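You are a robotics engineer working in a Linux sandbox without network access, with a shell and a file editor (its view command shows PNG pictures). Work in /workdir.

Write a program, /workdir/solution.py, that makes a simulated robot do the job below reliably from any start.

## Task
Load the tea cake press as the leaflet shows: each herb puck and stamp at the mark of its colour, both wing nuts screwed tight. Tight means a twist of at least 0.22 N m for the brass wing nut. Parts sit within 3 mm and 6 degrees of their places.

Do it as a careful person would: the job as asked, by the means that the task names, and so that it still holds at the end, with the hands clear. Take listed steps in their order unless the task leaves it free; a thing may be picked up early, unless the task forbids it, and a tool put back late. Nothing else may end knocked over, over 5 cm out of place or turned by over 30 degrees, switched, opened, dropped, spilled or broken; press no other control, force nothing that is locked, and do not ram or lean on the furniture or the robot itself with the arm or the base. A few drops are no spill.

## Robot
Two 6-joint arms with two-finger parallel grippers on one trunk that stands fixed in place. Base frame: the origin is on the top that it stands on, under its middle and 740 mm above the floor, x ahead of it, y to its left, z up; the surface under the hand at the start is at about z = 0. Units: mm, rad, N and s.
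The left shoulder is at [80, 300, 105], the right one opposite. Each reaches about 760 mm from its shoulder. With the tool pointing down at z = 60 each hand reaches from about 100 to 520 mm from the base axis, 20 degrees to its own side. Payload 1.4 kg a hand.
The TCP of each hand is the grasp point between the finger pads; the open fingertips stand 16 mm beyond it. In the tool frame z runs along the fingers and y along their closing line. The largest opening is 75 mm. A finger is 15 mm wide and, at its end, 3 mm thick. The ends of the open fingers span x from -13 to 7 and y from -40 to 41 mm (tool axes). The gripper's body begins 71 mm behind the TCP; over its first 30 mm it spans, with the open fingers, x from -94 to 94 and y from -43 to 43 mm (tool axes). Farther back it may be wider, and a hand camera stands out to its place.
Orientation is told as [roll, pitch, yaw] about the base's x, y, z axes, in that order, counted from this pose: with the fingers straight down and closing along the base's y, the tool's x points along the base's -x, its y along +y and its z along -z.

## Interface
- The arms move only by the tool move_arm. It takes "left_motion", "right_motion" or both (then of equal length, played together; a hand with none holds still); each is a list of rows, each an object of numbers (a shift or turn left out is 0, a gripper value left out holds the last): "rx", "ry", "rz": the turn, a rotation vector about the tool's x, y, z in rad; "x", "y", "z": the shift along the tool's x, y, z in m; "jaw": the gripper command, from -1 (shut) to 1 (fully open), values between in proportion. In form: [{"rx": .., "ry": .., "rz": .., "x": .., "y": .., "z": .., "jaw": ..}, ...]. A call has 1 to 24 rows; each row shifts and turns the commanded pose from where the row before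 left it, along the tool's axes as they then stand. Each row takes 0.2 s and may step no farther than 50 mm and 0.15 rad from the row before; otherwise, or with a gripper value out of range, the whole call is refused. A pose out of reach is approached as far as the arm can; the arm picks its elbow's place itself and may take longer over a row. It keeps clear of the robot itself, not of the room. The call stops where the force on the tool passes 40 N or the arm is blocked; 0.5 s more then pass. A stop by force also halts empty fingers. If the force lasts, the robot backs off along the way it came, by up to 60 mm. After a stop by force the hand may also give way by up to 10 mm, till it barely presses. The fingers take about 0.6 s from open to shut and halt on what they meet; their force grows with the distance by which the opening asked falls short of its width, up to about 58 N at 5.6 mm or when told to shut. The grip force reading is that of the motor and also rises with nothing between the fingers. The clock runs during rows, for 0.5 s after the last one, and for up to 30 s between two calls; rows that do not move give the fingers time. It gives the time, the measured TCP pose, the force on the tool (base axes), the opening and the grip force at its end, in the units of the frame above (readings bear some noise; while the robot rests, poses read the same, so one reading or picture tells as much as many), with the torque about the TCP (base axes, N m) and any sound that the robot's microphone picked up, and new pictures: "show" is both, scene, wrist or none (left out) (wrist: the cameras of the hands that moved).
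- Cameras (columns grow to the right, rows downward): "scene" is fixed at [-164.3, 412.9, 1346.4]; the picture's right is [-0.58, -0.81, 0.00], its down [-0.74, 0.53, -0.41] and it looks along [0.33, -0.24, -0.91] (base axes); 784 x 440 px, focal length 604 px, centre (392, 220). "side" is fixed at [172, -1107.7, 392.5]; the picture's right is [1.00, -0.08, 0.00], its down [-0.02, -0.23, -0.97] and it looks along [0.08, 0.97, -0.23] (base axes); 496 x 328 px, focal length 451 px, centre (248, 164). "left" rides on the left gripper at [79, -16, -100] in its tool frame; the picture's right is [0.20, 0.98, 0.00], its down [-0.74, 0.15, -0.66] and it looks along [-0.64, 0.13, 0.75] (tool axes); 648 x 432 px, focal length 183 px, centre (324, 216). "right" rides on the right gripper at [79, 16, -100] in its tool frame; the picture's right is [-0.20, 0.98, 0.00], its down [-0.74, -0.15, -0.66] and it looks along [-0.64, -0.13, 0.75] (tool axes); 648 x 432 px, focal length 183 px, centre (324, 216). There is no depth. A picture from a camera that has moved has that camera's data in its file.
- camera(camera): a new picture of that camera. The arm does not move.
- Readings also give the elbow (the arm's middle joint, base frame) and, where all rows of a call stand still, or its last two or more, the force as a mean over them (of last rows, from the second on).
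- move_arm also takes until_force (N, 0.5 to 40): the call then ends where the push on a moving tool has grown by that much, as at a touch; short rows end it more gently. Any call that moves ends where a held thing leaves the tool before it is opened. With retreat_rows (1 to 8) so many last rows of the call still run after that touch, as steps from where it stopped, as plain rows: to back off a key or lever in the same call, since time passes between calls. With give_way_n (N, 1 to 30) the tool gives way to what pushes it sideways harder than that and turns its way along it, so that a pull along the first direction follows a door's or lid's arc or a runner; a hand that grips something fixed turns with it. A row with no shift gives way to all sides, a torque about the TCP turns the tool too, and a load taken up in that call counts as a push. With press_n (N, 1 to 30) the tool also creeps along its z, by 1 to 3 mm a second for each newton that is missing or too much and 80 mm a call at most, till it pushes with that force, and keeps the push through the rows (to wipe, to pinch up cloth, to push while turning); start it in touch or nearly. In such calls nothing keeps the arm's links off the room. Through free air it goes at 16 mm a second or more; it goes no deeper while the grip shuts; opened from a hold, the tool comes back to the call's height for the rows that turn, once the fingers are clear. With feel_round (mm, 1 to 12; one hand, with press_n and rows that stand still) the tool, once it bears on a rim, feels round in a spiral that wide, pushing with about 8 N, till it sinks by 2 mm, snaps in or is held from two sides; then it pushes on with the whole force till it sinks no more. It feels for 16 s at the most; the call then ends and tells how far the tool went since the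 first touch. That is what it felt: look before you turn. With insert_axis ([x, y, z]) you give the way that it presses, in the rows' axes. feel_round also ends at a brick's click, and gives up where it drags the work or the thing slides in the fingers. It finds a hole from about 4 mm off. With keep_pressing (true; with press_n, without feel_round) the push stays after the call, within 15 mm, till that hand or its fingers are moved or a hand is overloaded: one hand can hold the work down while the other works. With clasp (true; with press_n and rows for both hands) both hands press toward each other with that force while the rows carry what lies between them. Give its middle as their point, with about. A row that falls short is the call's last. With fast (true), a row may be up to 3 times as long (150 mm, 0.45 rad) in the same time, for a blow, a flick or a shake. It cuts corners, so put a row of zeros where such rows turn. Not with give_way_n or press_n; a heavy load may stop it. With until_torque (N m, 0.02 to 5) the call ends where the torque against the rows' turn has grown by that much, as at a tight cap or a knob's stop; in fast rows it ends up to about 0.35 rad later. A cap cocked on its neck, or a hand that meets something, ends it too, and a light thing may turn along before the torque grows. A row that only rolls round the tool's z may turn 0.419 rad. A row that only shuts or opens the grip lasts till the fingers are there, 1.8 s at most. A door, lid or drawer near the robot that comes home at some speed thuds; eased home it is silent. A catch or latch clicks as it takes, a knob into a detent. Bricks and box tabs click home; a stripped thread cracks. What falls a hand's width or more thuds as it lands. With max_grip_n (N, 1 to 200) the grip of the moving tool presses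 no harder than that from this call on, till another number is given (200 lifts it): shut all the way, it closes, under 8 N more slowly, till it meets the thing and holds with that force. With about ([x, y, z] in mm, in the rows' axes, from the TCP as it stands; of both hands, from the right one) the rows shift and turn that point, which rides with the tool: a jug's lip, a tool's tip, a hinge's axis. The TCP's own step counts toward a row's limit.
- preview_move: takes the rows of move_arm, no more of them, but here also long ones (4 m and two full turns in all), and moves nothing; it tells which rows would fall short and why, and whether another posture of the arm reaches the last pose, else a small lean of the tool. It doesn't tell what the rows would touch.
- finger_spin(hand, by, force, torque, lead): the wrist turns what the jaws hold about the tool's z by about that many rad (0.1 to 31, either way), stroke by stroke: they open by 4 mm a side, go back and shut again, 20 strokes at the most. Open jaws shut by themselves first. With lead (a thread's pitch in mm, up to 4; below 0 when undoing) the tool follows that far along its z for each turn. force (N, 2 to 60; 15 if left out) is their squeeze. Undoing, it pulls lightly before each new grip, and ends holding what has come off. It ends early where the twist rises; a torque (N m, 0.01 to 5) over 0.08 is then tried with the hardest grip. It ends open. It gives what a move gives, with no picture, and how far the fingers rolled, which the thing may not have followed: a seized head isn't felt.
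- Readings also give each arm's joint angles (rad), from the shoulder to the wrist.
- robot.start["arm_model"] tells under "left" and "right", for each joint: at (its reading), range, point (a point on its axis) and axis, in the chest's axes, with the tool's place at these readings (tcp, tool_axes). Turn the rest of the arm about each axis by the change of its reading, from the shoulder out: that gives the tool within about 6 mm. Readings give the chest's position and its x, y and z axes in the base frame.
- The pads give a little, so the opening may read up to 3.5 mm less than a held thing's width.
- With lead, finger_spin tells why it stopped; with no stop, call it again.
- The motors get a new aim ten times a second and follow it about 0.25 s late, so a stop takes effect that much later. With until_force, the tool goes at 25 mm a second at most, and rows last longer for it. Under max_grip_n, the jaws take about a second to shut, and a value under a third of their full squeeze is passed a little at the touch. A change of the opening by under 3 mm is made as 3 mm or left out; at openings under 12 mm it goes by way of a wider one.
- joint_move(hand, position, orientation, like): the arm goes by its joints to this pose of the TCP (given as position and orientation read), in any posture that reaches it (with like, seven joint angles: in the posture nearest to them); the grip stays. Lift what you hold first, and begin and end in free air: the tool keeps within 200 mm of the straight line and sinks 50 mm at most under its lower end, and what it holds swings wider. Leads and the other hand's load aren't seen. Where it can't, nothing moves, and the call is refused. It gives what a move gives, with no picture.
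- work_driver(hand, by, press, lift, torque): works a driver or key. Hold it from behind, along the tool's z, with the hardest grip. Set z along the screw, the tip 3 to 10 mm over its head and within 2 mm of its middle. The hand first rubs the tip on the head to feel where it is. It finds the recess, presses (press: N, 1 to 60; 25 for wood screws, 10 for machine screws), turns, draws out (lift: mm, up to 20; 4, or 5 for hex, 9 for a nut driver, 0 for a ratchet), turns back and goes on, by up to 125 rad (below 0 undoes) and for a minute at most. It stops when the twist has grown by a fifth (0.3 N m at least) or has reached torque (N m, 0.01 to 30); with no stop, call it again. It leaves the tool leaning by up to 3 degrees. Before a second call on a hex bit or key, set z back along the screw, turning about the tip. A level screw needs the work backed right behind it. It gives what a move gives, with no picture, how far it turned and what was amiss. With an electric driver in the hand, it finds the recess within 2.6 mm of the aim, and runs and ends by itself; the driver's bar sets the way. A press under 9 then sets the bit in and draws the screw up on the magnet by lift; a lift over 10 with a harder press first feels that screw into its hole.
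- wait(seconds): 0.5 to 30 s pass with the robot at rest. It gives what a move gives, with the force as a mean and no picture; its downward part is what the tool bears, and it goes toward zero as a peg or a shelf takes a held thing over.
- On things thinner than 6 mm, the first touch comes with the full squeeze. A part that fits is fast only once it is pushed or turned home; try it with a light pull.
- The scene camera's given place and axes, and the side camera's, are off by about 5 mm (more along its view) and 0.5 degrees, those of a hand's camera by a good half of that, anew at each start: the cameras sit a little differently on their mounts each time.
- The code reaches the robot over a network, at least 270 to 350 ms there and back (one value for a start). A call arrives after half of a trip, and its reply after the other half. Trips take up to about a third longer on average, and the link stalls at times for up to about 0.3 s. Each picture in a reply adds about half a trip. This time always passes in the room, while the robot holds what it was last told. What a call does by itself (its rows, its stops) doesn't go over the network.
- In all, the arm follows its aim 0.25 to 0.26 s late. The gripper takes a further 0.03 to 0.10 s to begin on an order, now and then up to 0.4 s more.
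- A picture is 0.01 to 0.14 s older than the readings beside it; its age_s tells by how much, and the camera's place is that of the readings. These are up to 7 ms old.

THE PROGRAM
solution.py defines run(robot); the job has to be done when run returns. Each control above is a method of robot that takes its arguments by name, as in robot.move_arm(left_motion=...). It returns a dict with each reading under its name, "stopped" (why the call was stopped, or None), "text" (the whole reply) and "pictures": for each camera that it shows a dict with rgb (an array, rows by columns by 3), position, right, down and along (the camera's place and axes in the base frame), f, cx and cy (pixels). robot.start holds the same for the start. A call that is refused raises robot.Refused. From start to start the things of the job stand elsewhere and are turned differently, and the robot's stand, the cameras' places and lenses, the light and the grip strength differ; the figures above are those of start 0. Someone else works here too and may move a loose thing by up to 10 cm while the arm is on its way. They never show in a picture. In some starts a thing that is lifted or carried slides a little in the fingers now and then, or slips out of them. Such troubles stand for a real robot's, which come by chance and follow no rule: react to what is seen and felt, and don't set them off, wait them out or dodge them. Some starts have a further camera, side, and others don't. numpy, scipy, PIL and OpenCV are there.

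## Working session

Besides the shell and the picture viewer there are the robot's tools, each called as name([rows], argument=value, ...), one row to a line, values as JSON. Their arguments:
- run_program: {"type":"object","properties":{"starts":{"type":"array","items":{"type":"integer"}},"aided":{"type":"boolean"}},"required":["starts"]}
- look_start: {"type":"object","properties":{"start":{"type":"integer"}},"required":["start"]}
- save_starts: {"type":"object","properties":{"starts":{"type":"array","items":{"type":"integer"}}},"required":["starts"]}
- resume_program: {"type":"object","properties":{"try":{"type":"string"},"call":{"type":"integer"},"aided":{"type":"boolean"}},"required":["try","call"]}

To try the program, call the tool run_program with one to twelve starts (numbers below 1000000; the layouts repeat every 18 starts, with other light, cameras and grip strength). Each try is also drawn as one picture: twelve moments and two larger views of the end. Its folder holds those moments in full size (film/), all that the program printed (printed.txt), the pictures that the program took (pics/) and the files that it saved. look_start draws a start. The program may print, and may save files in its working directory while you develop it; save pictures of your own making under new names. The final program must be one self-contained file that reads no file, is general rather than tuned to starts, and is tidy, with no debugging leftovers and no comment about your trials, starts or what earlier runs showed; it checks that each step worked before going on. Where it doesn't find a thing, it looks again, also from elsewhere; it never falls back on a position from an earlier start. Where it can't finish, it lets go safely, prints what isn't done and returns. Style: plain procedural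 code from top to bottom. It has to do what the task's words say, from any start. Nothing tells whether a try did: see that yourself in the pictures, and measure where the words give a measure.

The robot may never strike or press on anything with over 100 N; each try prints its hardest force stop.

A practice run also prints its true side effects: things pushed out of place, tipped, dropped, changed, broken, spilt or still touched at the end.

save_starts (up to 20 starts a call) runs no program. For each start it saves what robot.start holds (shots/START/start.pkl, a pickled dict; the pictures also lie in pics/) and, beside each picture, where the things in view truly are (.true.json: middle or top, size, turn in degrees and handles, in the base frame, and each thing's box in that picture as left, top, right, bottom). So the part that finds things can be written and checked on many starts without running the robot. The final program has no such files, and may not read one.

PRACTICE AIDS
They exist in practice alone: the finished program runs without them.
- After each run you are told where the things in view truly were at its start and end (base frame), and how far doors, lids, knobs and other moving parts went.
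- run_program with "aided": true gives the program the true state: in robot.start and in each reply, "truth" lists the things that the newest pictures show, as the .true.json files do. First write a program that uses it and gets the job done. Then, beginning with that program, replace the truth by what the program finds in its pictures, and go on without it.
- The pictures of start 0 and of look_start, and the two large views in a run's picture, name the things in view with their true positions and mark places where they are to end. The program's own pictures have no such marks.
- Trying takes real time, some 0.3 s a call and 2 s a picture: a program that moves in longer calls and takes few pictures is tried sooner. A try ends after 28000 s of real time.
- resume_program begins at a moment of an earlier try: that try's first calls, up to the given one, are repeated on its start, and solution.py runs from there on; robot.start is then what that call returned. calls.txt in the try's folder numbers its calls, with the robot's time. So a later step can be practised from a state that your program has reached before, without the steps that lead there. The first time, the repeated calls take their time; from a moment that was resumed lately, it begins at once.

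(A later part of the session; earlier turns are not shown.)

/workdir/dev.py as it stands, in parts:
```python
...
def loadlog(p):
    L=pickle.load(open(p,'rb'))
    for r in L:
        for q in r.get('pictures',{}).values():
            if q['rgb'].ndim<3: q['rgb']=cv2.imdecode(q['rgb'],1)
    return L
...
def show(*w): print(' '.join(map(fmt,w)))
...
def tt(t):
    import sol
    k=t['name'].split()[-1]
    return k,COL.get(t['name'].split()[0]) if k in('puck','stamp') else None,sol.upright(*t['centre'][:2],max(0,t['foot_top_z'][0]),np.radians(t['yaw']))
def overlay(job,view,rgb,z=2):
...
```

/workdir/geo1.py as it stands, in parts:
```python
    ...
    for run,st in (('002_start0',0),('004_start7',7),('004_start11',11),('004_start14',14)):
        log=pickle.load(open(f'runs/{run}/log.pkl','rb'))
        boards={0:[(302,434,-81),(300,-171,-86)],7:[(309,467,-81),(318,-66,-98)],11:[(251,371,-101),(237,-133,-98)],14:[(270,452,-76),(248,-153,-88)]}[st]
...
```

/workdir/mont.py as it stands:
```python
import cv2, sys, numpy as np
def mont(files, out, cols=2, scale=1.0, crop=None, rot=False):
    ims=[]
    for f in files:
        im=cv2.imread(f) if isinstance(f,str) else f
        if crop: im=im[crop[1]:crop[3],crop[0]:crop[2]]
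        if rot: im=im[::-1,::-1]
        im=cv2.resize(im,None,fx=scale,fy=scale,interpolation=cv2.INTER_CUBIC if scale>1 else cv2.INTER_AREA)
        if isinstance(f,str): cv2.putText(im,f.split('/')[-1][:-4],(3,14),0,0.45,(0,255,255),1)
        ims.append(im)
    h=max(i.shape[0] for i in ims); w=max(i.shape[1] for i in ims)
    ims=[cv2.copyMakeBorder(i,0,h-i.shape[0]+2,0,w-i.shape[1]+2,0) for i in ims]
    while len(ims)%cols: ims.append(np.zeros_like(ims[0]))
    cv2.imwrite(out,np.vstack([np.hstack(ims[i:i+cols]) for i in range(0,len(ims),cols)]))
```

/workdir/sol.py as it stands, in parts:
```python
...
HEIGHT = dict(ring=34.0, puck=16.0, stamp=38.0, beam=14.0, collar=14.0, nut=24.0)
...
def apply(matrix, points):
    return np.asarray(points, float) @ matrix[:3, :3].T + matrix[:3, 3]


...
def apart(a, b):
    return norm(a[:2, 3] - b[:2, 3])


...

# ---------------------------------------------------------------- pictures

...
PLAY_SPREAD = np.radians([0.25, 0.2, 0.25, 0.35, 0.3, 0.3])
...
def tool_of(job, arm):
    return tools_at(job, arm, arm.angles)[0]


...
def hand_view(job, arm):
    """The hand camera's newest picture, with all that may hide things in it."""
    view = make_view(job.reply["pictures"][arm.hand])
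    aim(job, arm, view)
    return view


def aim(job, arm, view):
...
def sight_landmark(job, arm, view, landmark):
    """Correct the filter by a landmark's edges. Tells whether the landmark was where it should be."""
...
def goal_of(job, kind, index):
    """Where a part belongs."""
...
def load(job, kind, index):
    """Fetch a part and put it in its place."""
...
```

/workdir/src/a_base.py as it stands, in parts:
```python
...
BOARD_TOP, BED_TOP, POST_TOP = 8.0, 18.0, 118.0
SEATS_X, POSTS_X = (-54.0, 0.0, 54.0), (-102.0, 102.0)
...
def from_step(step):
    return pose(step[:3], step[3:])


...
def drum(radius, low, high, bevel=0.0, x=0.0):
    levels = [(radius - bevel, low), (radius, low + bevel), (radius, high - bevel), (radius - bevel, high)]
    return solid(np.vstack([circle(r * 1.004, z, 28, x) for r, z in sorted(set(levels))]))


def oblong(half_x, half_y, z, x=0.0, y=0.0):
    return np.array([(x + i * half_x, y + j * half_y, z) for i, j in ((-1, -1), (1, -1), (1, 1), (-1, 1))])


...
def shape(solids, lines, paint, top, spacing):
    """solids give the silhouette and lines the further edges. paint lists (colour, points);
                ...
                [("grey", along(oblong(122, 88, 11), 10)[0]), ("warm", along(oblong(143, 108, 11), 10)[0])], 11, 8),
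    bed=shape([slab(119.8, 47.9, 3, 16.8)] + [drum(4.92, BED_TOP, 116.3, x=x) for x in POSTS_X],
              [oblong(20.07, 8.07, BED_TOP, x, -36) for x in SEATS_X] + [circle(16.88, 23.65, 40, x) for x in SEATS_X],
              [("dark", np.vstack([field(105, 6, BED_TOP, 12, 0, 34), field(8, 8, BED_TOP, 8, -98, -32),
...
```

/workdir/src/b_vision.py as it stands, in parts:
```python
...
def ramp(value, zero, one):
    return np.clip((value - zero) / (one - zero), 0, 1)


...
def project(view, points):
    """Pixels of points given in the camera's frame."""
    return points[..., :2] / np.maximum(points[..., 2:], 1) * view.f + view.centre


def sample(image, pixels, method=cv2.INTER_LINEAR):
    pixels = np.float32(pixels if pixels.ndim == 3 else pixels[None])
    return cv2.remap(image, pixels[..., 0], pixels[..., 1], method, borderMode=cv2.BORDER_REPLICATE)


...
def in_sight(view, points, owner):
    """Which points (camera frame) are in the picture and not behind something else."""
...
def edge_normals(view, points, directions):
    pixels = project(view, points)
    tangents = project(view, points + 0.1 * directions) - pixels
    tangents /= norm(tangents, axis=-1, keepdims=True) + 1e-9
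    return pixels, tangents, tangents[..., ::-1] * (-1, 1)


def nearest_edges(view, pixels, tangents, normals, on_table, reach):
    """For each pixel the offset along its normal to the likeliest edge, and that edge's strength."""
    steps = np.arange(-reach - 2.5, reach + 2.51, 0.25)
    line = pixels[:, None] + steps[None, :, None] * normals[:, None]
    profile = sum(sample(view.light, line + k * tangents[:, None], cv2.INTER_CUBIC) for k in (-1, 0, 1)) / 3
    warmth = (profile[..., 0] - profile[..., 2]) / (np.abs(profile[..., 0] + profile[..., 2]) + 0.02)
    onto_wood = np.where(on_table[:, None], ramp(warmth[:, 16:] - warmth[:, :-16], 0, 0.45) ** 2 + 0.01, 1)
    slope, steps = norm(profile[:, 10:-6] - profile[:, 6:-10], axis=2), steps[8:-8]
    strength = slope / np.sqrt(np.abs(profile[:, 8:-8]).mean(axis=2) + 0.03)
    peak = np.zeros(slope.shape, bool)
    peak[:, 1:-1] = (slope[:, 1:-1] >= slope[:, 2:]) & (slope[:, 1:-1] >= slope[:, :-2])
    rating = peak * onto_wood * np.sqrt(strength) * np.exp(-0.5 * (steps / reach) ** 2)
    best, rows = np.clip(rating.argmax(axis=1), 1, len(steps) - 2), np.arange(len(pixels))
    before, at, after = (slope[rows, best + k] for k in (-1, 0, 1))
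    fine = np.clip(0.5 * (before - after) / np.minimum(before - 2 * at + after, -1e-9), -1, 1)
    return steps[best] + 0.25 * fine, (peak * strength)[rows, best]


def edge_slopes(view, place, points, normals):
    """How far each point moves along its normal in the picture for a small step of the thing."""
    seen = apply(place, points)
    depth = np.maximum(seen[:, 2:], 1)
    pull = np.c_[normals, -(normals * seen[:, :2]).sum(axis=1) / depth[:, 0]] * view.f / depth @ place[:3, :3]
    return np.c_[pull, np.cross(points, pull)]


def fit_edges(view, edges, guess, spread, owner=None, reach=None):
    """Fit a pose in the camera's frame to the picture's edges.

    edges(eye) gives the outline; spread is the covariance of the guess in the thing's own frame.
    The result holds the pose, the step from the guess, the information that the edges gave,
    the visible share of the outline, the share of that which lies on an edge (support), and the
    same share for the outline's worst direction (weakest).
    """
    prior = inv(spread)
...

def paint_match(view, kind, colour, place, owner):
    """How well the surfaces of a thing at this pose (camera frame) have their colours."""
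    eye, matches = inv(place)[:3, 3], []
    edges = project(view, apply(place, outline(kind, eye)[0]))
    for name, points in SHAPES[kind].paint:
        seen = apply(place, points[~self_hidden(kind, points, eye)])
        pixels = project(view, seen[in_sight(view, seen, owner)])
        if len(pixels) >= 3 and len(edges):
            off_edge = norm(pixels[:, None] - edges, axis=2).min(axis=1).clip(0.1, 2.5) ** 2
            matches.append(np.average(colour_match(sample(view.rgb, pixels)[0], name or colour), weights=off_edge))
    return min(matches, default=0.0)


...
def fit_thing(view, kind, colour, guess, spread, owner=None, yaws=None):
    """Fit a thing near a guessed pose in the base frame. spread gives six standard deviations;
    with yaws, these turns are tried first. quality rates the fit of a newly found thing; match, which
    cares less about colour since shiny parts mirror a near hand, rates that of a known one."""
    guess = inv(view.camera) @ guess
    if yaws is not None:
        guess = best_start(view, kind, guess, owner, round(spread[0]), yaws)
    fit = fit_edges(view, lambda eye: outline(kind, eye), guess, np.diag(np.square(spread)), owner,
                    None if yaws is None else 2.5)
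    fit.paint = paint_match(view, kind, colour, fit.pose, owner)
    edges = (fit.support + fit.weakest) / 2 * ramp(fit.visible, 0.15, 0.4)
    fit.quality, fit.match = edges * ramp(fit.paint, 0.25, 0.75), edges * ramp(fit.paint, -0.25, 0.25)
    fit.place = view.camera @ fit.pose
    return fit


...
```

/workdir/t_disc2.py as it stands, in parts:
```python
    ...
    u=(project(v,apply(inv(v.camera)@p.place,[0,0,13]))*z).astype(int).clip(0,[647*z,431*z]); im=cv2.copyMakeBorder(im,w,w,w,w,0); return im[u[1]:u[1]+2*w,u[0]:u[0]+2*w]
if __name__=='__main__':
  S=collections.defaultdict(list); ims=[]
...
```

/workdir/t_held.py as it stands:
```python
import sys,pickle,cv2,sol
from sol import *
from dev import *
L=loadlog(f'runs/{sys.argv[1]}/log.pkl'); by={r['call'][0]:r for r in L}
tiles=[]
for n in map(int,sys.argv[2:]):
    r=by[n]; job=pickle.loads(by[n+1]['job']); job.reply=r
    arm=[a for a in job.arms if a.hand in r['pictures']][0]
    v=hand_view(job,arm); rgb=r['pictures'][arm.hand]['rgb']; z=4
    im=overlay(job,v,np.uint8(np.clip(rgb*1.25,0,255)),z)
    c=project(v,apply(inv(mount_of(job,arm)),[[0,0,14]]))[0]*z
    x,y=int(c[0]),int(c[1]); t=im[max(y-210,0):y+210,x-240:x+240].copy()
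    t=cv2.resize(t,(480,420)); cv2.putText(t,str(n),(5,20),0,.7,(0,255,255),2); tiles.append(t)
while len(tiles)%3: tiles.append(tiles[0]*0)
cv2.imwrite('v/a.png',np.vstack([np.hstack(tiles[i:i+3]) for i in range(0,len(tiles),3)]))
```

```bash
cd /workdir; sed -n '/^199 plans/,$p' runs/012_start1/trace.txt | grep -v "candidate\|TRUTH collar" | cut -c1-170 | head -50; python t_held.py 012_start1 206 207 208 209 210 211; grep "landmark" runs/012_start1/trace.txt | head -8
```

```text
199 plans [np.float64(inf), np.float64(3.4)]
200 > move_arm right 10  [325.0 -226.7 72.9] F [0.3 0.1 0.9] Mz 0.01 gap 39.20 0.10 
200 landmark board 0.96 0.57 1.36 [1.2 0.8 -0.4 | 0.0 -0.3 0.0]
200 part nut None 0.62 1.00 1.00 [-0.3 0.0 -0.4 | -0.7 0.5 0.3]
201 > move_arm right 2  [323.9 -228.5 49.5] F [-0.2 0.2 1.1] Mz 0.01 gap 39.20 0.10 
201 landmark board 0.94 0.50 0.25 [-0.1 0.3 -0.1 | -0.0 -0.1 0.0]
201 part nut None 0.60 1.00 1.00 [-0.0 0.2 0.1 | 0.5 0.1 -0.1]
202 > move_arm right 2  [324.7 -228.0 26.0] F [-1.7 0.7 1.5] Mz 0.04 gap 39.20 0.10 
203 > move_arm right 1 {'max_grip_n': 40} [324.7 -227.7 26.2] F [0.4 -1.0 1.7] Mz -0.04 gap 18.80 38.30 
203 gripped nut 18.80 [-0.7 -0.4 0.1 | -0.1 -0.1 -0.2]
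204 > move_arm right 2  [324.4 -227.4 44.9] F [0.2 0.1 -1.0] Mz 0.02 gap 18.80 38.10 
205 > move_arm left 10  [248.6 339.2 169.4] F [0.9 -0.1 -0.4] Mz -0.04 gap 59.80 0.10 
206 > move_arm right 22  [222.7 95.7 150.1] F [1.4 1.9 0.6] Mz -0.01 gap 18.80 38.50 
206 TRUTH nut [100.5 -4.6 128.0] tilt 2 yaw -111.00
206 landmark bed 0.81 0.28 11.49 [-3.9 0.0 -4.0 | -0.1 -0.2 -0.0]
206 held nut 0.45 0.30 1.00 0.67 [-0.4 0.0 0.2 | 0.0 0.9 0.1] [2.3 -0.0 -1.2 | -0.0 -10.4 0.5]
206 ERR [-3.1 2.9 29.3 | -0.2 1.0 -0.2]
207 > move_arm right 2  [226.1 96.4 139.3] F [1.5 4.3 6.0] Mz -0.03 gap 18.80 38.60 
207 TRUTH nut [97.3 -4.6 118.0] tilt 1 yaw -111.00
207 landmark bed 0.84 0.27 2.63 [-1.0 0.3 -0.9 | -0.1 -0.1 -0.1]
207 held nut 0.54 0.30 1.00 0.68 [-0.1 0.1 0.1 | 0.0 -0.1 -0.2] [-4.1 0.7 5.0 | -0.4 -1.8 -0.4]
207 ERR [-1.1 1.1 18.9 | 0.1 -0.0 -0.0]
208 > move_arm right 2  [226.5 96.4 139.1] F [0.1 2.4 7.8] Mz -0.05 gap 18.80 38.90 
208 TRUTH nut [97.3 -4.6 118.0] tilt 1 yaw -111.00
208 landmark bed 0.82 0.27 1.54 [-0.4 -0.1 -0.5 | -0.1 -0.1 0.0]
208 held nut 0.48 0.26 0.99 0.68 [-0.1 0.0 0.1 | 0.1 0.2 -0.1] [-3.8 0.6 4.9 | -0.2 -2.0 -0.3]
208 ERR [-1.2 1.2 19.0 | 0.3 0.3 -0.1]
209 > move_arm right 2  [226.5 96.5 138.4] F [0.2 2.3 11.8] Mz -0.05 gap 18.80 38.20 
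209 TRUTH nut [97.3 -4.6 118.0] tilt 1 yaw -111.00
209 landmark bed 0.85 0.27 1.09 [-0.2 0.3 -0.2 | 0.0 -0.1 0.1]
209 held nut 0.45 0.28 1.00 0.67 [0.0 -0.1 -0.1 | 0.1 -0.1 0.3] [-4.1 0.5 5.2 | -0.7 -2.0 -0.2]
209 ERR [-0.7 1.4 18.2 | 0.3 -0.2 0.2]
210 > move_arm right 3 {'until_force': 12} [228.1 100.5 130.8] F [-2.2 -1.5 15.3] Mz 0.02 gap 18.90 34.50 
210 TRUTH nut [93.4 -9.5 105.0] tilt 26 yaw -111.00
210 landmark bed 0.81 0.28 2.77 [-0.4 0.7 -1.4 | 0.1 -0.1 -0.1]
210 held nut 0.11 0.12 0.65 0.67 [0.5 0.2 0.4 | -0.1 -0.0 0.1] [2.6 0.2 2.8 | -0.2 -8.4 0.4]
210 ERR [4.5 1.9 11.4 | 0.3 -1.9 0.2]
210 inserted 4.88 2.89
211 > move_arm right 2  [228.7 101.7 131.4] F [-1.7 2.3 8.8] Mz 0.02 gap 18.90 34.20 
211 TRUTH nut [93.0 -10.5 104.0] tilt 28 yaw -111.00
211 landmark bed 0.83 0.27 0.89 [-0.7 0.4 0.4 | -0.0 0.0 -0.0]
211 held nut 0.11 0.15 0.76 0.64 [-0.2 -0.0 0.0 | -0.1 0.9 0.7] [1.7 0.4 2.3 | -0.3 -7.6 0.1]
211 ERR [5.6 2.4 11.1 | 0.8 -0.5 -0.1]
212 > move_arm right 2  [229.4 100.1 133.0] F [-0.8 5.9 5.8] Mz -0.02 gap 18.90 34.10 
212 TRUTH nut [92.8 -8.2 105.0] tilt 29 yaw -111.00
212 landmark bed 0.83 0.27 0.81 [-0.5 0.2 0.7 | -0.0 0.1 -0.0]
212 held nut 0.11 0.12 0.71 0.68 [-0.3 0.3 0.2 | -0.1 -1.4 0.1] [1.2 0.6 3.3 | -0.1 -8.4 -0.1]
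212 ERR [4.2 1.1 12.0 | 0.3 -0.2 -0.2]
213 > move_arm right 2  [229.4 97.1 134.8] F [-0.2 5.8 1.3] Mz -0.05 gap 18.90 34.10 
213 TRUTH nut [93.5 -6.3 106.0] tilt 29 yaw -111.00
156 landmark board 0.83 0.83 12.01 [1.5 -3.5 3.4 | -0.2 0.2 -0.0]
157 landmark board 0.81 0.81 3.46 [0.7 -1.3 -0.2 | -0.0 0.0 0.2]
200 landmark board 0.96 0.57 1.36 [1.2 0.8 -0.4 | 0.0 -0.3 0.0]
201 landmark board 0.94 0.50 0.25 [-0.1 0.3 -0.1 | -0.0 -0.1 0.0]
206 landmark bed 0.81 0.28 11.49 [-3.9 0.0 -4.0 | -0.1 -0.2 -0.0]
207 landmark bed 0.84 0.27 2.63 [-1.0 0.3 -0.9 | -0.1 -0.1 -0.1]
208 landmark bed 0.82 0.27 1.54 [-0.4 -0.1 -0.5 | -0.1 -0.1 0.0]
209 landmark bed 0.85 0.27 1.09 [-0.2 0.3 -0.2 | 0.0 -0.1 0.1]
```

View /workdir/v/a.png

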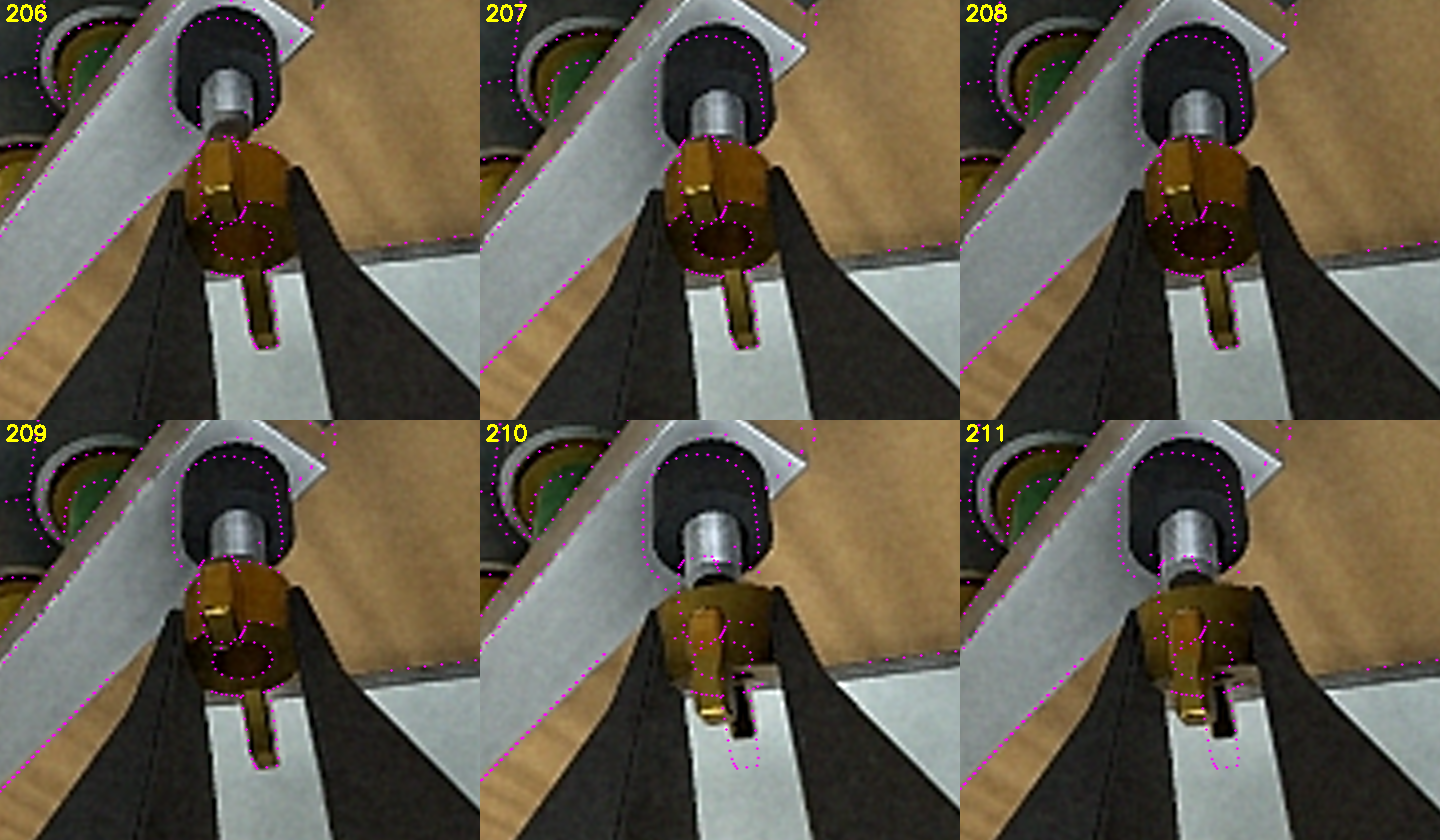

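```bash
cd /workdir; cat > t_view.py <<'EOF'
import sys,pickle,cv2,sol
from sol import *
from dev import *
L=loadlog(f'runs/{sys.argv[1]}/log.pkl'); by={r['call'][0]:r for r in L}
tiles=[]; z=2 if len(sys.argv)<=3 else 1
for n in map(int,sys.argv[2:]):
    r=by[n]; job=pickle.loads(by[n+1]['job']); job.reply=r
    arm=[a for a in job.arms if a.hand in r['pictures']][0]
    v=hand_view(job,arm); rgb=r['pictures'][arm.hand]['rgb']
    im=overlay(job,v,np.uint8(np.clip(rgb*1.2,0,255)),z); cv2.putText(im,str(n),(5,20),0,.7,(0,255,255),2); tiles.append(im)
if len(tiles)>1:
    while len(tiles)%2: tiles.append(tiles[0]*0)
    tiles=[np.hstack(tiles[i:i+2]) for i in range(0,len(tiles),2)]
cv2.imwrite('v/a.png',np.vstack(tiles))
EOF
python t_view.py 012_start1 207
```

```text
(no output)
```

View /workdir/v/a.png

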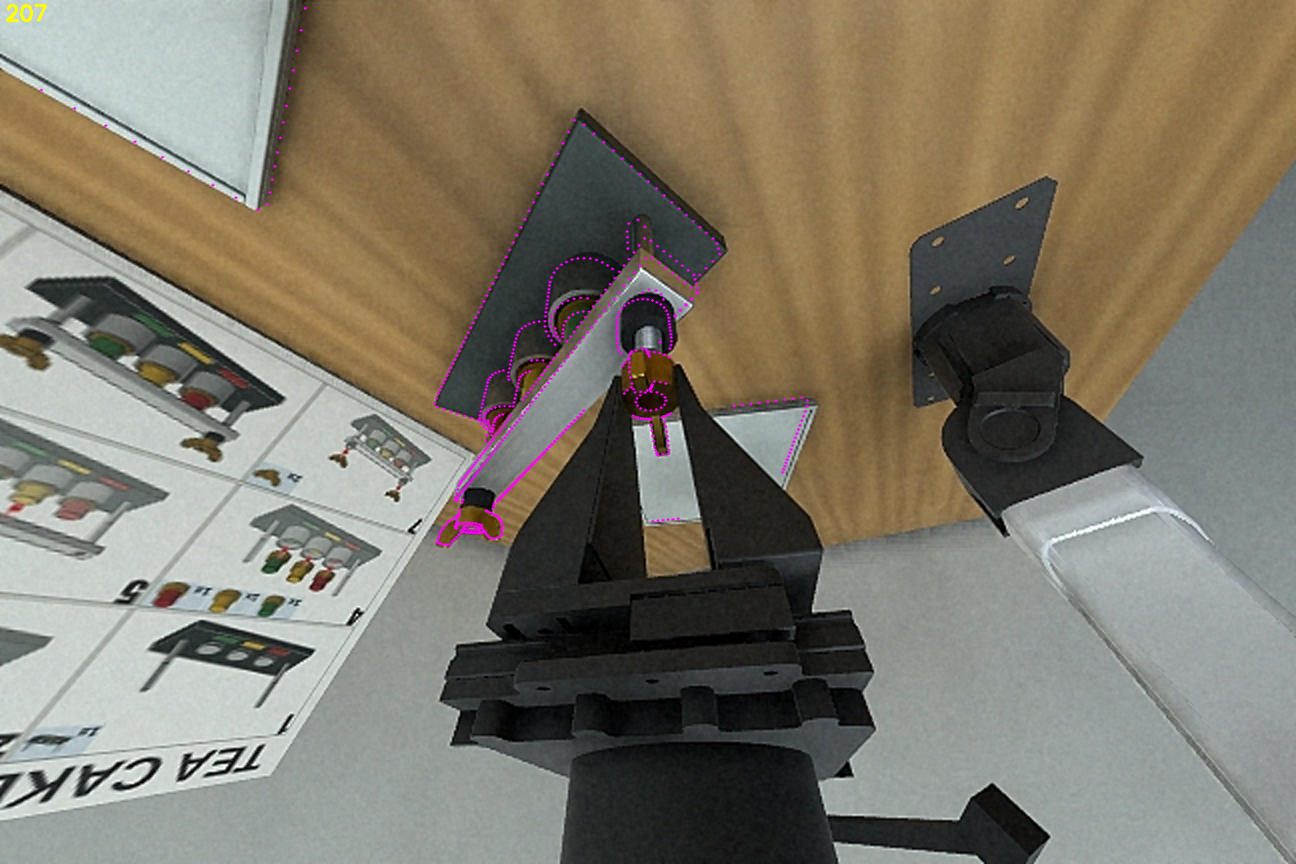

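```bash
cd /workdir; cat > t_bedfit.py <<'EOF'
"""single-view bed fits from perturbed guesses: error at the held part, against truth"""
import sys,pickle,glob,os,cv2,sol,time
from sol import *
from dev import *
def cases(run):
    f=f'v/cases_{run}.pkl'
    if os.path.exists(f): return pickle.load(open(f,'rb'))
    L=loadlog(f'runs/{run}/log.pkl'); out=[]; last=None
    for r,nx in zip(L,L[1:]):
        if not r['pictures'] or 'job' not in nx or 'truth' not in r: continue
        job=pickle.loads(nx['job']); T=[tt(t)+(t,) for t in r['truth']]; bed=[t[2] for t in T if t[0]=='bed']
        for arm in job.arms:
            if arm.hand in r['pictures'] and arm.part is not None and bed and apart(tool_of(job,arm),job.bed.place)<115:
                p=tool_of(job,arm)@arm.grip; q=inv(job.bed.place)@p
                c=[t for t in T if t[0]==arm.part.kind and norm((inv(bed[0])@t[2])[:3,3]-q[:3,3])<14 and t[3]['tilt']<8]
                if not c or last==(id(arm.part),arm.part.kind,round(q[0,3]/9),round(q[2,3]/9)): continue
                last=(id(arm.part),arm.part.kind,round(q[0,3]/9),round(q[2,3]/9))
                t=c[0][3]; mid=apply(inv(bed[0]),t['centre']); est=apply(q,(0,0,HEIGHT[arm.part.kind]/2))
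                out.append((run,r['call'][0],nx['job'],arm.hand,r['pictures'][arm.hand],mid,est-mid))
    pickle.dump(out,open(f,'wb')); return out
def setup(c):
    run,n,j,hand,pic,mid,e=c
    job=pickle.loads(j); arm=job.arms[hand=='right']; job.reply=dict(pictures={hand:pic})
    for (k,i),p in job.seated.items():
        if k!='nut':
            g=goal_of(job,k,i)
            if k=='ring': g[:2,3]=p.place[:2,3]
            p.place=g
    return job,arm
if __name__=='__main__':
    C=[c for run in sys.argv[1:] for c in cases(run)]; rng=np.random.default_rng(0); R=[]
    for c in C:
        job,arm=setup(c); E=[]; view=hand_view(job,arm)
        for k in range(4):
            job,arm=setup(c); b=job.bed
            job.guess[arm.stand[:3]]+=-job.bed.place[:3,:3]@c[6]+rng.normal(0,[3,3,3])*(k>0)
            job.doubt[arm.stand[:3],arm.stand[:3]]+=2.0**2
            job.doubt[arm.play,arm.play]=PLAY_SPREAD**2
            aim(job,arm,view); ok=sight_landmark(job,arm,view,b)
            E.append(apply(inv(b.place)@tool_of(job,arm)@arm.grip,(0,0,HEIGHT[arm.part.kind]/2))-c[5]+(0 if ok else 20))
        E=np.array(E); R.append((arm.part.kind,norm(E[:,:2],axis=1),E[:,2]))
        if R[-1][1].max()>2.2: show(c[0],c[1],arm.hand,arm.part.kind,c[6],'xy',R[-1][1],'z',E[:,2])
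    for k in HEIGHT:
        r=[x for x in R if x[0]==k]
        if r:
            xy=np.concatenate([x[1] for x in r]); z=np.concatenate([x[2] for x in r]); show(k,len(r),'xy med',np.median(xy),'p90',np.percentile(xy,90),'>2.5:',np.mean(xy>2.5),'z med',np.median(z),'iqr',np.subtract(*np.percentile(z,[75,25])))
EOF
time python t_bedfit.py 008_start1 009_start1 012_start1
```

```text
008_start1 23 left ring [0.2 -0.1 0.2] xy [0.2 0.2 4.7 0.3] z [-1.8 -1.8 1.2 -1.8]
008_start1 38 left ring [-0.3 0.7 2.4] xy [0.8 2.2 0.8 2.4] z [0.5 0.7 0.6 0.4]
008_start1 40 left ring [-0.5 0.9 2.4] xy [2.3 2.2 2.1 2.3] z [0.5 0.4 0.8 0.6]
008_start1 41 left ring [-0.4 0.5 2.3] xy [2.1 2.2 1.9 2.2] z [0.3 0.7 0.4 0.4]
008_start1 51 left puck [1.7 1.4 -0.4] xy [2.2 2.2 2.3 2.2] z [-2.4 -2.4 -2.5 -2.4]
008_start1 52 left puck [2.6 1.2 -1.3] xy [2.8 2.8 2.8 2.9] z [-3.2 -3.2 -3.2 -3.2]
008_start1 100 right stamp [-1.5 3.2 2.8] xy [3.5 3.6 3.4 3.9] z [0.6 0.6 0.7 0.6]
008_start1 101 right stamp [-1.7 3.6 2.1] xy [3.8 4.2 22.8 32.7] z [0.1 0.1 17.7 19.9]
008_start1 102 right stamp [-1.8 2.6 1.9] xy [3.5 3.5 3.2 3.3] z [-0.2 -0.3 -0.4 -0.3]
008_start1 103 right stamp [-2.2 3.9 2.3] xy [4.5 28.7 4.1 4.1] z [0.3 22.3 0.5 0.4]
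008_start1 114 left stamp [0.5 0.2 0.9] xy [0.6 10.7 0.6 0.6] z [-1.0 5.4 -1.0 -1.1]
008_start1 125 left beam [0.6 -1.3 -2.4] xy [0.8 6.1 4.4 4.2] z [-0.2 0.3 -1.0 -0.1]
008_start1 126 left beam [1.2 -0.3 -2.1] xy [0.4 5.0 4.0 2.1] z [-0.1 -3.3 -1.5 3.2]
008_start1 141 left collar [0.5 -0.6 1.4] xy [0.7 0.5 25.2 0.3] z [-0.7 -0.8 16.0 -0.9]
008_start1 151 left collar [0.3 2.1 0.8] xy [1.9 23.2 2.0 24.7] z [-1.3 19.0 -1.3 17.3]
008_start1 152 left collar [1.0 1.8 1.3] xy [2.0 2.2 2.1 2.0] z [-0.7 -0.6 -0.7 -0.5]
009_start1 164 left nut [1.0 0.2 2.2] xy [0.7 0.8 0.7 39.4] z [0.4 0.5 0.4 21.4]
009_start1 166 left nut [0.7 0.3 1.8] xy [0.6 4.3 4.1 4.3] z [0.1 2.6 3.5 1.9]
012_start1 161 left nut [1.6 -0.7 2.2] xy [2.0 2.2 2.3 2.8] z [2.2 2.1 2.0 2.1]
012_start1 162 left nut [2.9 0.4 0.8] xy [1.8 2.1 2.0 2.3] z [1.3 1.2 1.4 1.5]
012_start1 206 right nut [5.7 5.0 7.3] xy [5.1 4.9 5.0 4.8] z [1.2 0.8 1.4 1.0]
012_start1 207 right nut [6.2 4.7 5.9] xy [4.3 5.7 3.9 7.2] z [0.4 -0.1 1.1 6.3]
012_start1 208 right nut [6.3 4.8 6.0] xy [5.7 5.0 3.5 7.6] z [0.9 0.5 2.7 5.5]
012_start1 209 right nut [6.2 4.3 6.2] xy [5.4 5.0 5.4 6.1] z [1.1 0.7 1.2 1.5]
ring 9 xy med 0.84 p90 2.23 >2.5: 0.03 z med -1.71 iqr 2.86
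puck 9 xy med 1.16 p90 2.54 >2.5: 0.11 z med -2.14 iqr 0.42
stamp 9 xy med 0.63 p90 7.64 >2.5: 0.47 z med -0.98 iqr 2.22
beam 3 xy med 1.75 p90 4.98 >2.5: 0.42 z med -0.14 iqr 0.94
collar 7 xy med 0.74 p90 8.50 >2.5: 0.11 z med -0.57 iqr 0.25
nut 12 xy med 2.14 p90 5.68 >2.5: 0.44 z med 1.01 iqr 1.04
real	0m13.801s
user	0m13.693s
sys	0m0.232s
```

```bash
cd /workdir; python t_view.py 008_start1 103; sed -n '/^10[0-4] /p' runs/008_start1/trace.txt | cut -c1-150; grep "mount" runs/008_start1/trace.txt
```

```text
100 > move_arm right 20  [322.2 125.1 100.5] F [3.3 4.0 1.6] Mz -0.01 gap 26.20 37.30 
100 landmark bed 0.70 0.37 14.34 [3.1 -3.0 1.1 | 0.4 0.7 0.0]
100 held stamp 0.61 0.69 0.81 0.59 [0.8 -0.2 -0.2 | 0.0 0.8 -0.0] [-0.5 0.0 -0.1 | 0.7 6.1 -0.0]
100 part ring None 0.01 0.26 0.46 [1.4 2.9 0.4 | 0.3 0.5 1.3]
100 ERR [-0.7 -6.6 24.8 | 0.1 1.2 -0.4]
100 TRUTH [-3.8 1.4 62.0] 6 [317.0, 130.0] -160.00
101 > move_arm right 2  [316.4 127.7 91.0] F [0.9 1.4 -0.5] Mz 0.00 gap 26.20 38.00 
101 landmark bed 0.73 0.35 8.42 [1.4 -2.0 0.1 | 0.1 0.1 0.3]
101 held stamp 0.60 0.60 0.78 0.57 [0.3 -0.0 -0.2 | 0.1 0.0 -0.0] [-1.2 0.2 -0.0 | 0.6 5.3 0.0]
101 part ring None 0.30 0.52 0.59 [0.0 2.4 0.8 | 0.0 -1.2 -0.9]
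101 ERR [-0.0 -2.5 15.1 | 0.3 0.3 0.1]
101 TRUTH [-0.7 -1.9 53.0] 5 [317.0, 130.0] -160.00
102 > move_arm right 2  [313.3 128.1 90.9] F [2.0 2.5 0.2] Mz 0.02 gap 26.20 37.90 
102 landmark bed 0.70 0.37 0.29 [-0.0 0.0 0.4 | 0.1 0.0 -0.0]
102 held stamp 0.58 0.66 0.77 0.58 [-1.5 0.3 0.2 | 0.7 5.2 0.0] [-1.5 0.3 0.2 | 0.7 5.2 0.0]
102 part ring None 0.20 0.43 0.55 [-0.7 2.0 1.2 | -0.7 0.0 -0.8]
102 ERR [-1.9 1.1 15.0 | 1.1 5.1 0.2]
102 TRUTH [2.1 -2.9 53.0] 4 [317.0, 130.0] -160.00
103 > move_arm right 2  [313.3 127.2 90.4] F [2.2 3.7 0.0] Mz -0.02 gap 26.20 37.40 
103 landmark bed 0.59 0.35 1.64 [-0.0 -0.1 -0.2 | 0.2 0.1 0.1]
103 held stamp 0.67 0.67 0.72 0.58 [-0.0 -0.0 0.0 | 0.0 0.1 -0.1] [-0.0 -0.0 -0.0 | 0.1 0.1 -0.1]
103 part ring None 0.13 0.37 0.59 [-1.5 2.0 1.3 | -1.3 0.4 -0.3]
103 ERR [-0.2 -0.0 15.3 | 0.0 0.5 -0.2]
103 TRUTH [1.8 -3.8 54.0] 2 [317.0, 130.0] -160.00
104 > move_arm right 5  [314.2 126.4 75.3] F [1.5 1.8 0.9] Mz -0.02 gap 26.20 38.40 
104 landmark bed 0.57 0.33 3.79 [0.7 -1.3 -0.5 | 0.1 -0.0 0.1]
104 held stamp 0.38 0.47 0.73 0.34 [0.7 -0.4 -0.2 | 0.0 -0.6 -0.0] [0.7 -0.4 -0.2 | 0.0 -0.6 -0.0]
104 part ring None 0.11 0.36 0.54 [-1.7 2.1 1.5 | -1.1 0.3 -0.3]
104 ERR [0.0 -2.8 0.6 | -0.3 -0.9 -0.2]
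104 TRUTH [0.6 -1.3 39.0] 2 [317.0, 130.0] -160.00
0 mount left 0.95 [-0.9 1.4 -3.8 | -0.1 -0.1 -0.1]
0 mount right 0.98 [3.8 2.0 0.7 | 0.1 0.1 -0.1]
1 mount left 0.96 [-0.0 -0.0 -0.1 | -0.0 -0.0 -0.0]
2 mount right 0.75 [-0.0 0.0 0.0 | 0.1 -0.0 -0.0]
3 mount left 0.83 [-0.0 -0.0 -0.0 | -0.1 -0.0 -0.0]
```

View /workdir/v/a.png

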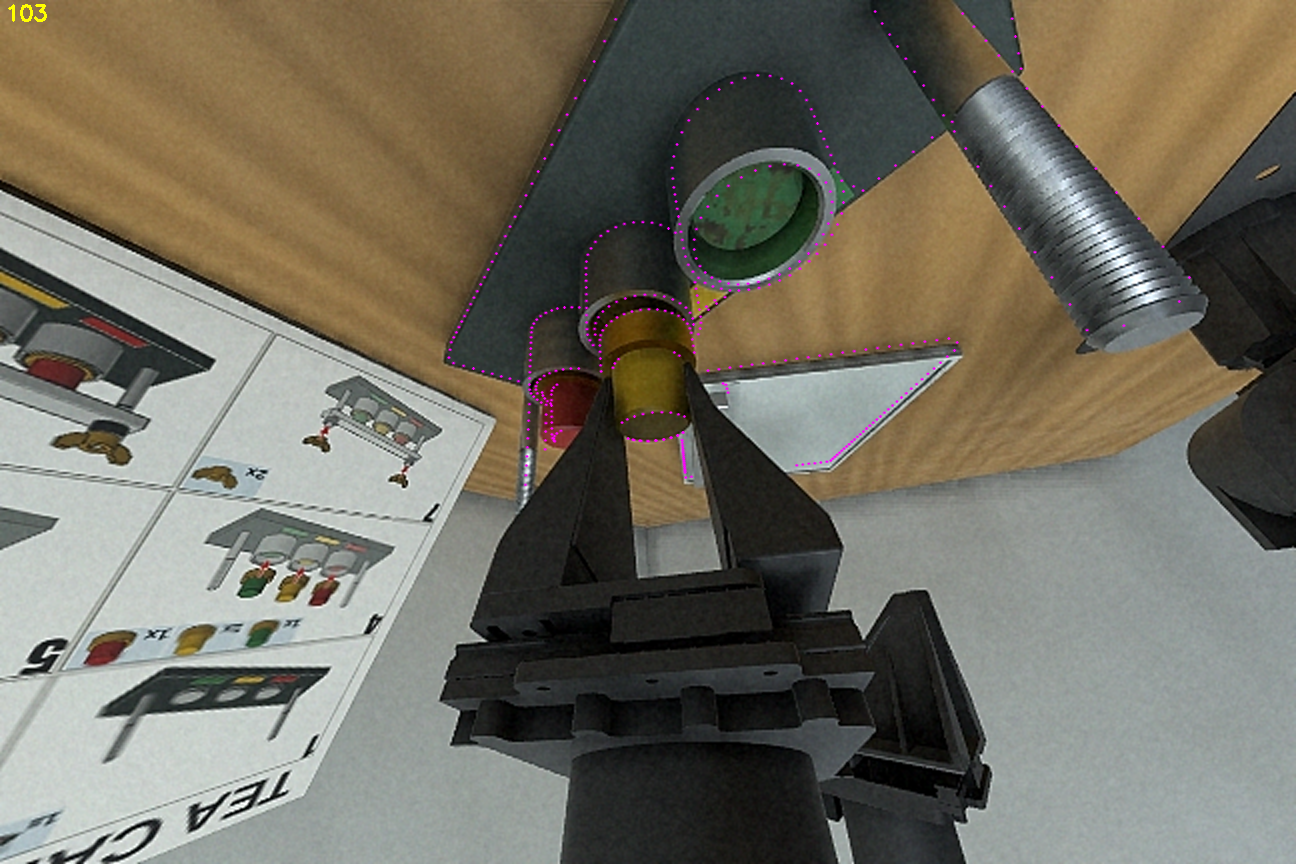

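```bash
cd /workdir; cp -r src v/src_bak1; cat t_disc.py | head -50; time python t_disc.py 'runs/005*' | tail -12
```

```text
import sys,glob,sol,collections,time
from sol import *
from dev import *
def views(d):
    L=loadlog(d+'/log.pkl'); T=[tt(t) for t in L[0]['truth']]
    for r,nx in zip(L[1:],L[2:]):
        for h in HANDS:
            if h in r['pictures']:
                job=pickle.loads(nx['job']); job.reply=r
                yield job,job.arms[HANDS.index(h)],r,T
import mont
ims=[];mims=[]
def crop(v,r,arm,p):
    im=overlay(SimpleNamespace(parts=[p],landmarks=[]),v,r['pictures'][arm.hand]['rgb'],3)
    u=(project(v,apply(inv(v.camera)@p.place,[0,0,13]))*3).astype(int).clip(0,[1940,1290]); im=cv2.copyMakeBorder(im,130,130,130,130,0); return im[u[1]:u[1]+260,u[0]:u[0]+260]
hit=collections.defaultdict(list); bad=[]; miss=[]; t0=time.time(); n=0
for d in sorted(glob.glob(sys.argv[1])):
    for job,arm,r,T in views(d):
        for p in job.parts: p.place=None
        v=hand_view(job,arm); log=[]; sol.trace=lambda *w: log.append(w); discover(job,v); n+=1
        used=set()
        for p in job.parts:
            if p.place is None: continue
            c=[(apart(t[2],p.place),i) for i,t in enumerate(T) if t[:2]==(p.kind,p.colour)]
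            w=[w for w in log if w[0]=='candidate' and w[1]==p.kind and norm(w[6]-p.place[:3,3])<.01][0]
            if min(c)[0]<22: hit[p.kind].append(w[3]); used.add(min(c)[1])
            else: ims.append(crop(v,r,arm,p)); bad.append((d[-7:],r['call'][0],p.kind,p.colour,w[3],w[4],w[5],p.place[:3,3],min(c)[0]))
        for i,t in enumerate(T):
            if t[0] in HEIGHT and i not in used and apart(t[2],tool_of(job,arm))<130 and shown(v,SimpleNamespace(kind=t[0],place=t[2]))>.97: mims.append(crop(v,r,arm,SimpleNamespace(kind=t[0],place=t[2]))); miss.append((d[-7:],r['call'][0],t[0],t[1],t[2][:3,3]))
for k,q in hit.items(): print(k,len(q),np.percentile(q,[0,5,25,50]))
for b in bad: show('BAD',*b)
for b in miss: show('MISS',*b)
print(n,(time.time()-t0)/n)
mont.mont((ims+mims)[:24],'v/m.png',6)Traceback (most recent call last):
  File "/workdir/t_disc.py", line 20, in <module>
    v=hand_view(job,arm); log=[]; sol.trace=lambda *w: log.append(w); discover(job,v); n+=1
  File "/workdir/sol.py", line 690, in hand_view
    aim(job, arm, view)
    ~~~^^^^^^^^^^^^^^^^
  File "/workdir/sol.py", line 702, in aim
    view.blocks += [(thing.place, SHAPES[thing.kind].solids, thing) for thing in known_things(job)
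                                                                                 ~~~~~~~~~~~~^^^^^
  File "/workdir/sol.py", line 680, in known_things
    return [part for part in job.parts if not part.lost] + [job.bed] * (job.bed.place is not None)
                                              ^^^^^^^^^
AttributeError: 'types.SimpleNamespace' object has no attribute 'lost'

real	0m0.540s
user	0m0.677s
sys	0m0.064s
```

```bash
cd /workdir; sed -i 's/for p in job.parts: p.place=None/for p in job.parts: p.place=None; p.lost=True; p.seated=False/' t_disc.py; time python t_disc.py 'runs/005*' | tail -12
python - <<'EOF'
def sub(f,a,b,n=1):
    s=open(f).read(); assert s.count(a)>=1,(f,a); open(f,'w').write(s.replace(a,b) if n==0 else s.replace(a,b,n))
A,B,C,D,E,F,G,H=['/workdir/src/'+x for x in 'a_base.py b_vision.py c_arms.py d_look.py e_move.py f_survey.py g_grasp.py h_insert.py'.split()]
s=open(B).read()
a=s.index("def nearest_edges("); b=s.index("def edge_slopes(")
s=s[:a]+'''def edge_profiles(view, pixels, tangents, normals, reach):
    """The edges that cross each pixel's normal, every quarter pixel: (offsets, strength, step onto wood)."""
    steps = np.arange(-np.ceil(reach) - 2.5, np.ceil(reach) + 2.51, 0.25)
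    line = pixels[:, None] + steps[None, :, None] * normals[:, None]
    before, on, after = (sample(view.light, line + k * tangents[:, None], cv2.INTER_CUBIC) for k in (-1, 0, 1))
    profile = (before + on + after) / 3
    warmth = (profile[..., 0] - profile[..., 2]) / (np.abs(profile[..., 0] + profile[..., 2]) + 0.02)
    slope = norm(profile[:, 9:-3] - profile[:, 5:-7], axis=2)
    left, at, right = slope[:, :-4], slope[:, 1:-3], slope[:, 2:-2]
    fine = np.clip(0.5 * (left - right) / np.minimum(left - 2 * at + right, -1e-9), -1, 1)
    strength = (at >= left) * (at >= right) * at / np.sqrt(np.abs(profile[:, 8:-8]).mean(axis=2) + 0.03)
    aslant = norm(after - before, axis=2)[:, 8:-8] / (2 * at + 1e-6)
    return steps[8:-8] + 0.25 * fine, strength * ramp(aslant, 1.0, 0.4), ramp(warmth[:, 16:] - warmth[:, :-16], 0, 0.45)


'''+s[b:]
a=s.index("def fit_edges("); b=s.index("def paint_match(")
s=s[:a]+'''def likeliest_step(ratings, slopes, step, spread):
    """Search at random, ever finer, for the step that lays the outline on the best rated edges."""
    dice, prior, middle = np.random.default_rng(0), inv(spread), ratings.shape[1] // 2
    steps = np.vstack([step, 1.4 * dice.standard_normal((600, 6)) @ np.linalg.cholesky(spread).T])
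    for blur in (max(middle / 16, 1.5), 1.3, 0.9, 0.6, 0.6):
        table = cv2.GaussianBlur(np.float32(ratings), (0, 0), 4 * blur, sigmaY=0.01, borderType=cv2.BORDER_CONSTANT)
        columns = np.clip(np.int32(4 * (steps - step) @ slopes.T + middle + 0.5), 0, 2 * middle)
        scores = (np.minimum(10 * blur * table, 1)[np.arange(len(slopes)), columns].mean(axis=1)
                  - 0.004 * (steps @ prior * steps).sum(axis=1))
        best = steps[np.argsort(-scores)[:30]]
        scatter = np.linalg.cholesky(inv(2 * prior + 8 * slopes.T @ slopes / len(slopes) / blur ** 2))
        steps = np.vstack([best, np.repeat(best, 12, axis=0) + dice.standard_normal((360, 6)) @ scatter.T])
    return best[0]


def fit_edges(view, edges, guess, spread, owner=None):
    """Fit a pose in the camera's frame to the picture's edges.

    edges(eye) gives the outline; spread is the covariance of the guess in the thing's own frame.
    The result holds the pose, the step from the guess, the information that the edges gave,
    the visible share of the outline, the share of that which lies on an edge (support), and the
    same share for the outline's worst direction (weakest).
    """
    prior, step = inv(spread), np.zeros(6)
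    for reach in (None, 2.5, 1.5, 1.5):
        place = guess @ from_step(step)
        points, directions, on_table = edges(inv(place)[:3, 3])
        clear = in_sight(view, apply(place, points), owner)
        if clear.sum() < 8:
            return SimpleNamespace(pose=guess, step=np.zeros(6), support=0.0, weakest=0.0, visible=0.0)
        points, directions, on_table = points[clear], directions[clear], on_table[clear, None]
        pixels, tangents, normals = edge_normals(view, apply(place, points), directions @ place[:3, :3].T)
        slopes = edge_slopes(view, place, points, normals)
        wide = np.clip(4 * np.sqrt(np.percentile((slopes @ spread * slopes).sum(axis=1), 70)), 4, 26)
        offsets, strength, onto_wood = edge_profiles(view, pixels, tangents, normals, reach or wide)
        ratings = strength / (strength + 0.1) * np.where(on_table, 0.2 + 0.8 * onto_wood, 1)
        if reach is None:
            step = likeliest_step(ratings, slopes, step, spread)
            continue
        best = np.arange(len(points)), (ratings * strength ** 0.25 * np.exp(-0.5 * (offsets / reach) ** 2)).argmax(axis=1)
        targets, trust = pixels + offsets[best][:, None] * normals, ramp(strength[best], 0.04, 0.16)
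        for _ in range(4):
            place = guess @ from_step(step)
            misses = ((project(view, apply(place, points)) - targets) * normals).sum(axis=1)
            slopes = edge_slopes(view, place, points, normals)
            weights = trust / (1 + (3.5 * misses / reach) ** 2) ** 2 / 0.4 ** 2
            information = slopes.T @ (weights[:, None] * slopes)
            step = step - np.linalg.solve(information + prior, slopes.T @ (weights * misses) + prior @ step)
    over, lengthwise = (norm(sample(view.light, targets + way) - sample(view.light, targets - way), axis=2)[0]
                        for way in (normals, tangents))
    agreed = trust * np.exp(-0.5 * (misses / 0.8) ** 2) * ramp(lengthwise / (over + 1e-6), 0.6, 0.25)
    flat = directions[:, :2]
    shares = np.linalg.eigvals(np.linalg.solve(flat.T @ flat + np.eye(2), flat.T @ (agreed[:, None] * flat))).real
    return SimpleNamespace(pose=guess @ from_step(step), step=step, information=information, visible=clear.mean(),
                           support=agreed.mean(), weakest=shares.min())


'''+s[b:]
s=s.replace("""np.diag(np.square(spread)), owner,
                    None if yaws is None else 2.5)""","np.diag(np.square(spread)), owner)")
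open(B,'w').write(s)
sub(A,"""drum(4.92, BED_TOP, 116.3, x=x) for x in POSTS_X],
              [oblong(20.07""","""drum(4.92, BED_TOP - 1, POST_TOP, 1.2, x) for x in POSTS_X],
              [oblong(119.6, 47.7, 17.2)] + [oblong(20.07""")
EOF
./build.sh; time python t_bedfit.py 008_start1 009_start1 012_start1;  time python t_disc.py 'runs/005*' | tail -12
```

```text
ring 47 [0.51 0.55 0.62 0.71]
puck 60 [0.68 0.76 0.89 0.92]
beam 19 [0.45 0.52 0.54 0.62]
stamp 53 [0.61 0.63 0.7  0.74]
collar 36 [0.63 0.68 0.82 0.84]
nut 38 [0.46 0.5  0.66 0.7 ]
MISS _start3 2 collar None [404.0 -239.0 0.0]
42 2.672005227633885
008_start1 51 left puck [1.7 1.4 -0.4] xy [2.4 2.4 2.4 2.4] z [-2.5 -2.5 -2.5 -2.5]
008_start1 52 left puck [2.6 1.2 -1.3] xy [2.9 2.9 2.9 2.9] z [-3.3 -3.3 -3.3 -3.3]
008_start1 101 right stamp [-1.7 3.6 2.1] xy [1.2 1.3 8.7 1.6] z [-1.4 -1.3 -4.4 -0.8]
008_start1 125 left beam [0.6 -1.3 -2.4] xy [0.9 6.1 4.4 4.2] z [-0.2 0.3 -1.0 -0.0]
008_start1 126 left beam [1.2 -0.3 -2.1] xy [0.4 5.0 4.0 2.2] z [-0.1 -3.2 -1.4 3.3]
008_start1 152 left collar [1.0 1.8 1.3] xy [2.2 2.3 2.2 2.1] z [-1.0 -0.8 -0.9 -0.7]
012_start1 161 left nut [1.6 -0.7 2.2] xy [2.0 2.1 2.2 2.5] z [2.1 2.2 2.0 2.0]
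012_start1 162 left nut [2.9 0.4 0.8] xy [1.7 2.0 2.0 2.2] z [1.2 1.0 1.3 1.5]
012_start1 206 right nut [5.7 5.0 7.3] xy [4.4 4.3 4.0 3.7] z [2.0 1.9 2.1 1.8]
012_start1 207 right nut [6.2 4.7 5.9] xy [4.5 5.0 4.5 4.1] z [1.2 0.8 1.1 1.4]
012_start1 208 right nut [6.3 4.8 6.0] xy [4.2 4.0 4.0 4.1] z [1.6 1.7 1.8 1.6]
012_start1 209 right nut [6.2 4.3 6.2] xy [4.1 3.8 4.1 4.4] z [2.0 1.6 2.0 1.9]
ring 9 xy med 0.82 p90 1.03 >2.5: 0.00 z med -1.65 iqr 2.81
puck 9 xy med 1.01 p90 2.68 >2.5: 0.11 z med -2.17 iqr 0.35
stamp 9 xy med 0.60 p90 1.55 >2.5: 0.03 z med -1.44 iqr 0.78
beam 3 xy med 1.75 p90 4.97 >2.5: 0.42 z med -0.11 iqr 0.94
collar 7 xy med 0.69 p90 2.13 >2.5: 0.00 z med -0.79 iqr 0.34
nut 12 xy med 1.78 p90 4.30 >2.5: 0.35 z med 1.08 iqr 1.20
ring 47 [0.52 0.55 0.62 0.71]
puck 60 [0.69 0.78 0.89 0.93]
beam 19 [0.58 0.63 0.68 0.73]
stamp 54 [0.55 0.63 0.7  0.75]
collar 36 [0.65 0.71 0.83 0.85]
nut 38 [0.47 0.51 0.66 0.71]
MISS _start3 2 collar None [404.0 -239.0 0.0]
42 2.7391926050186157
real	1m52.740s
user	1m51.457s
sys	0m0.975s

real	0m11.388s
user	0m20.789s
sys	0m0.141s

real	1m55.468s
user	2m1.196s
sys	0m1.352s
```

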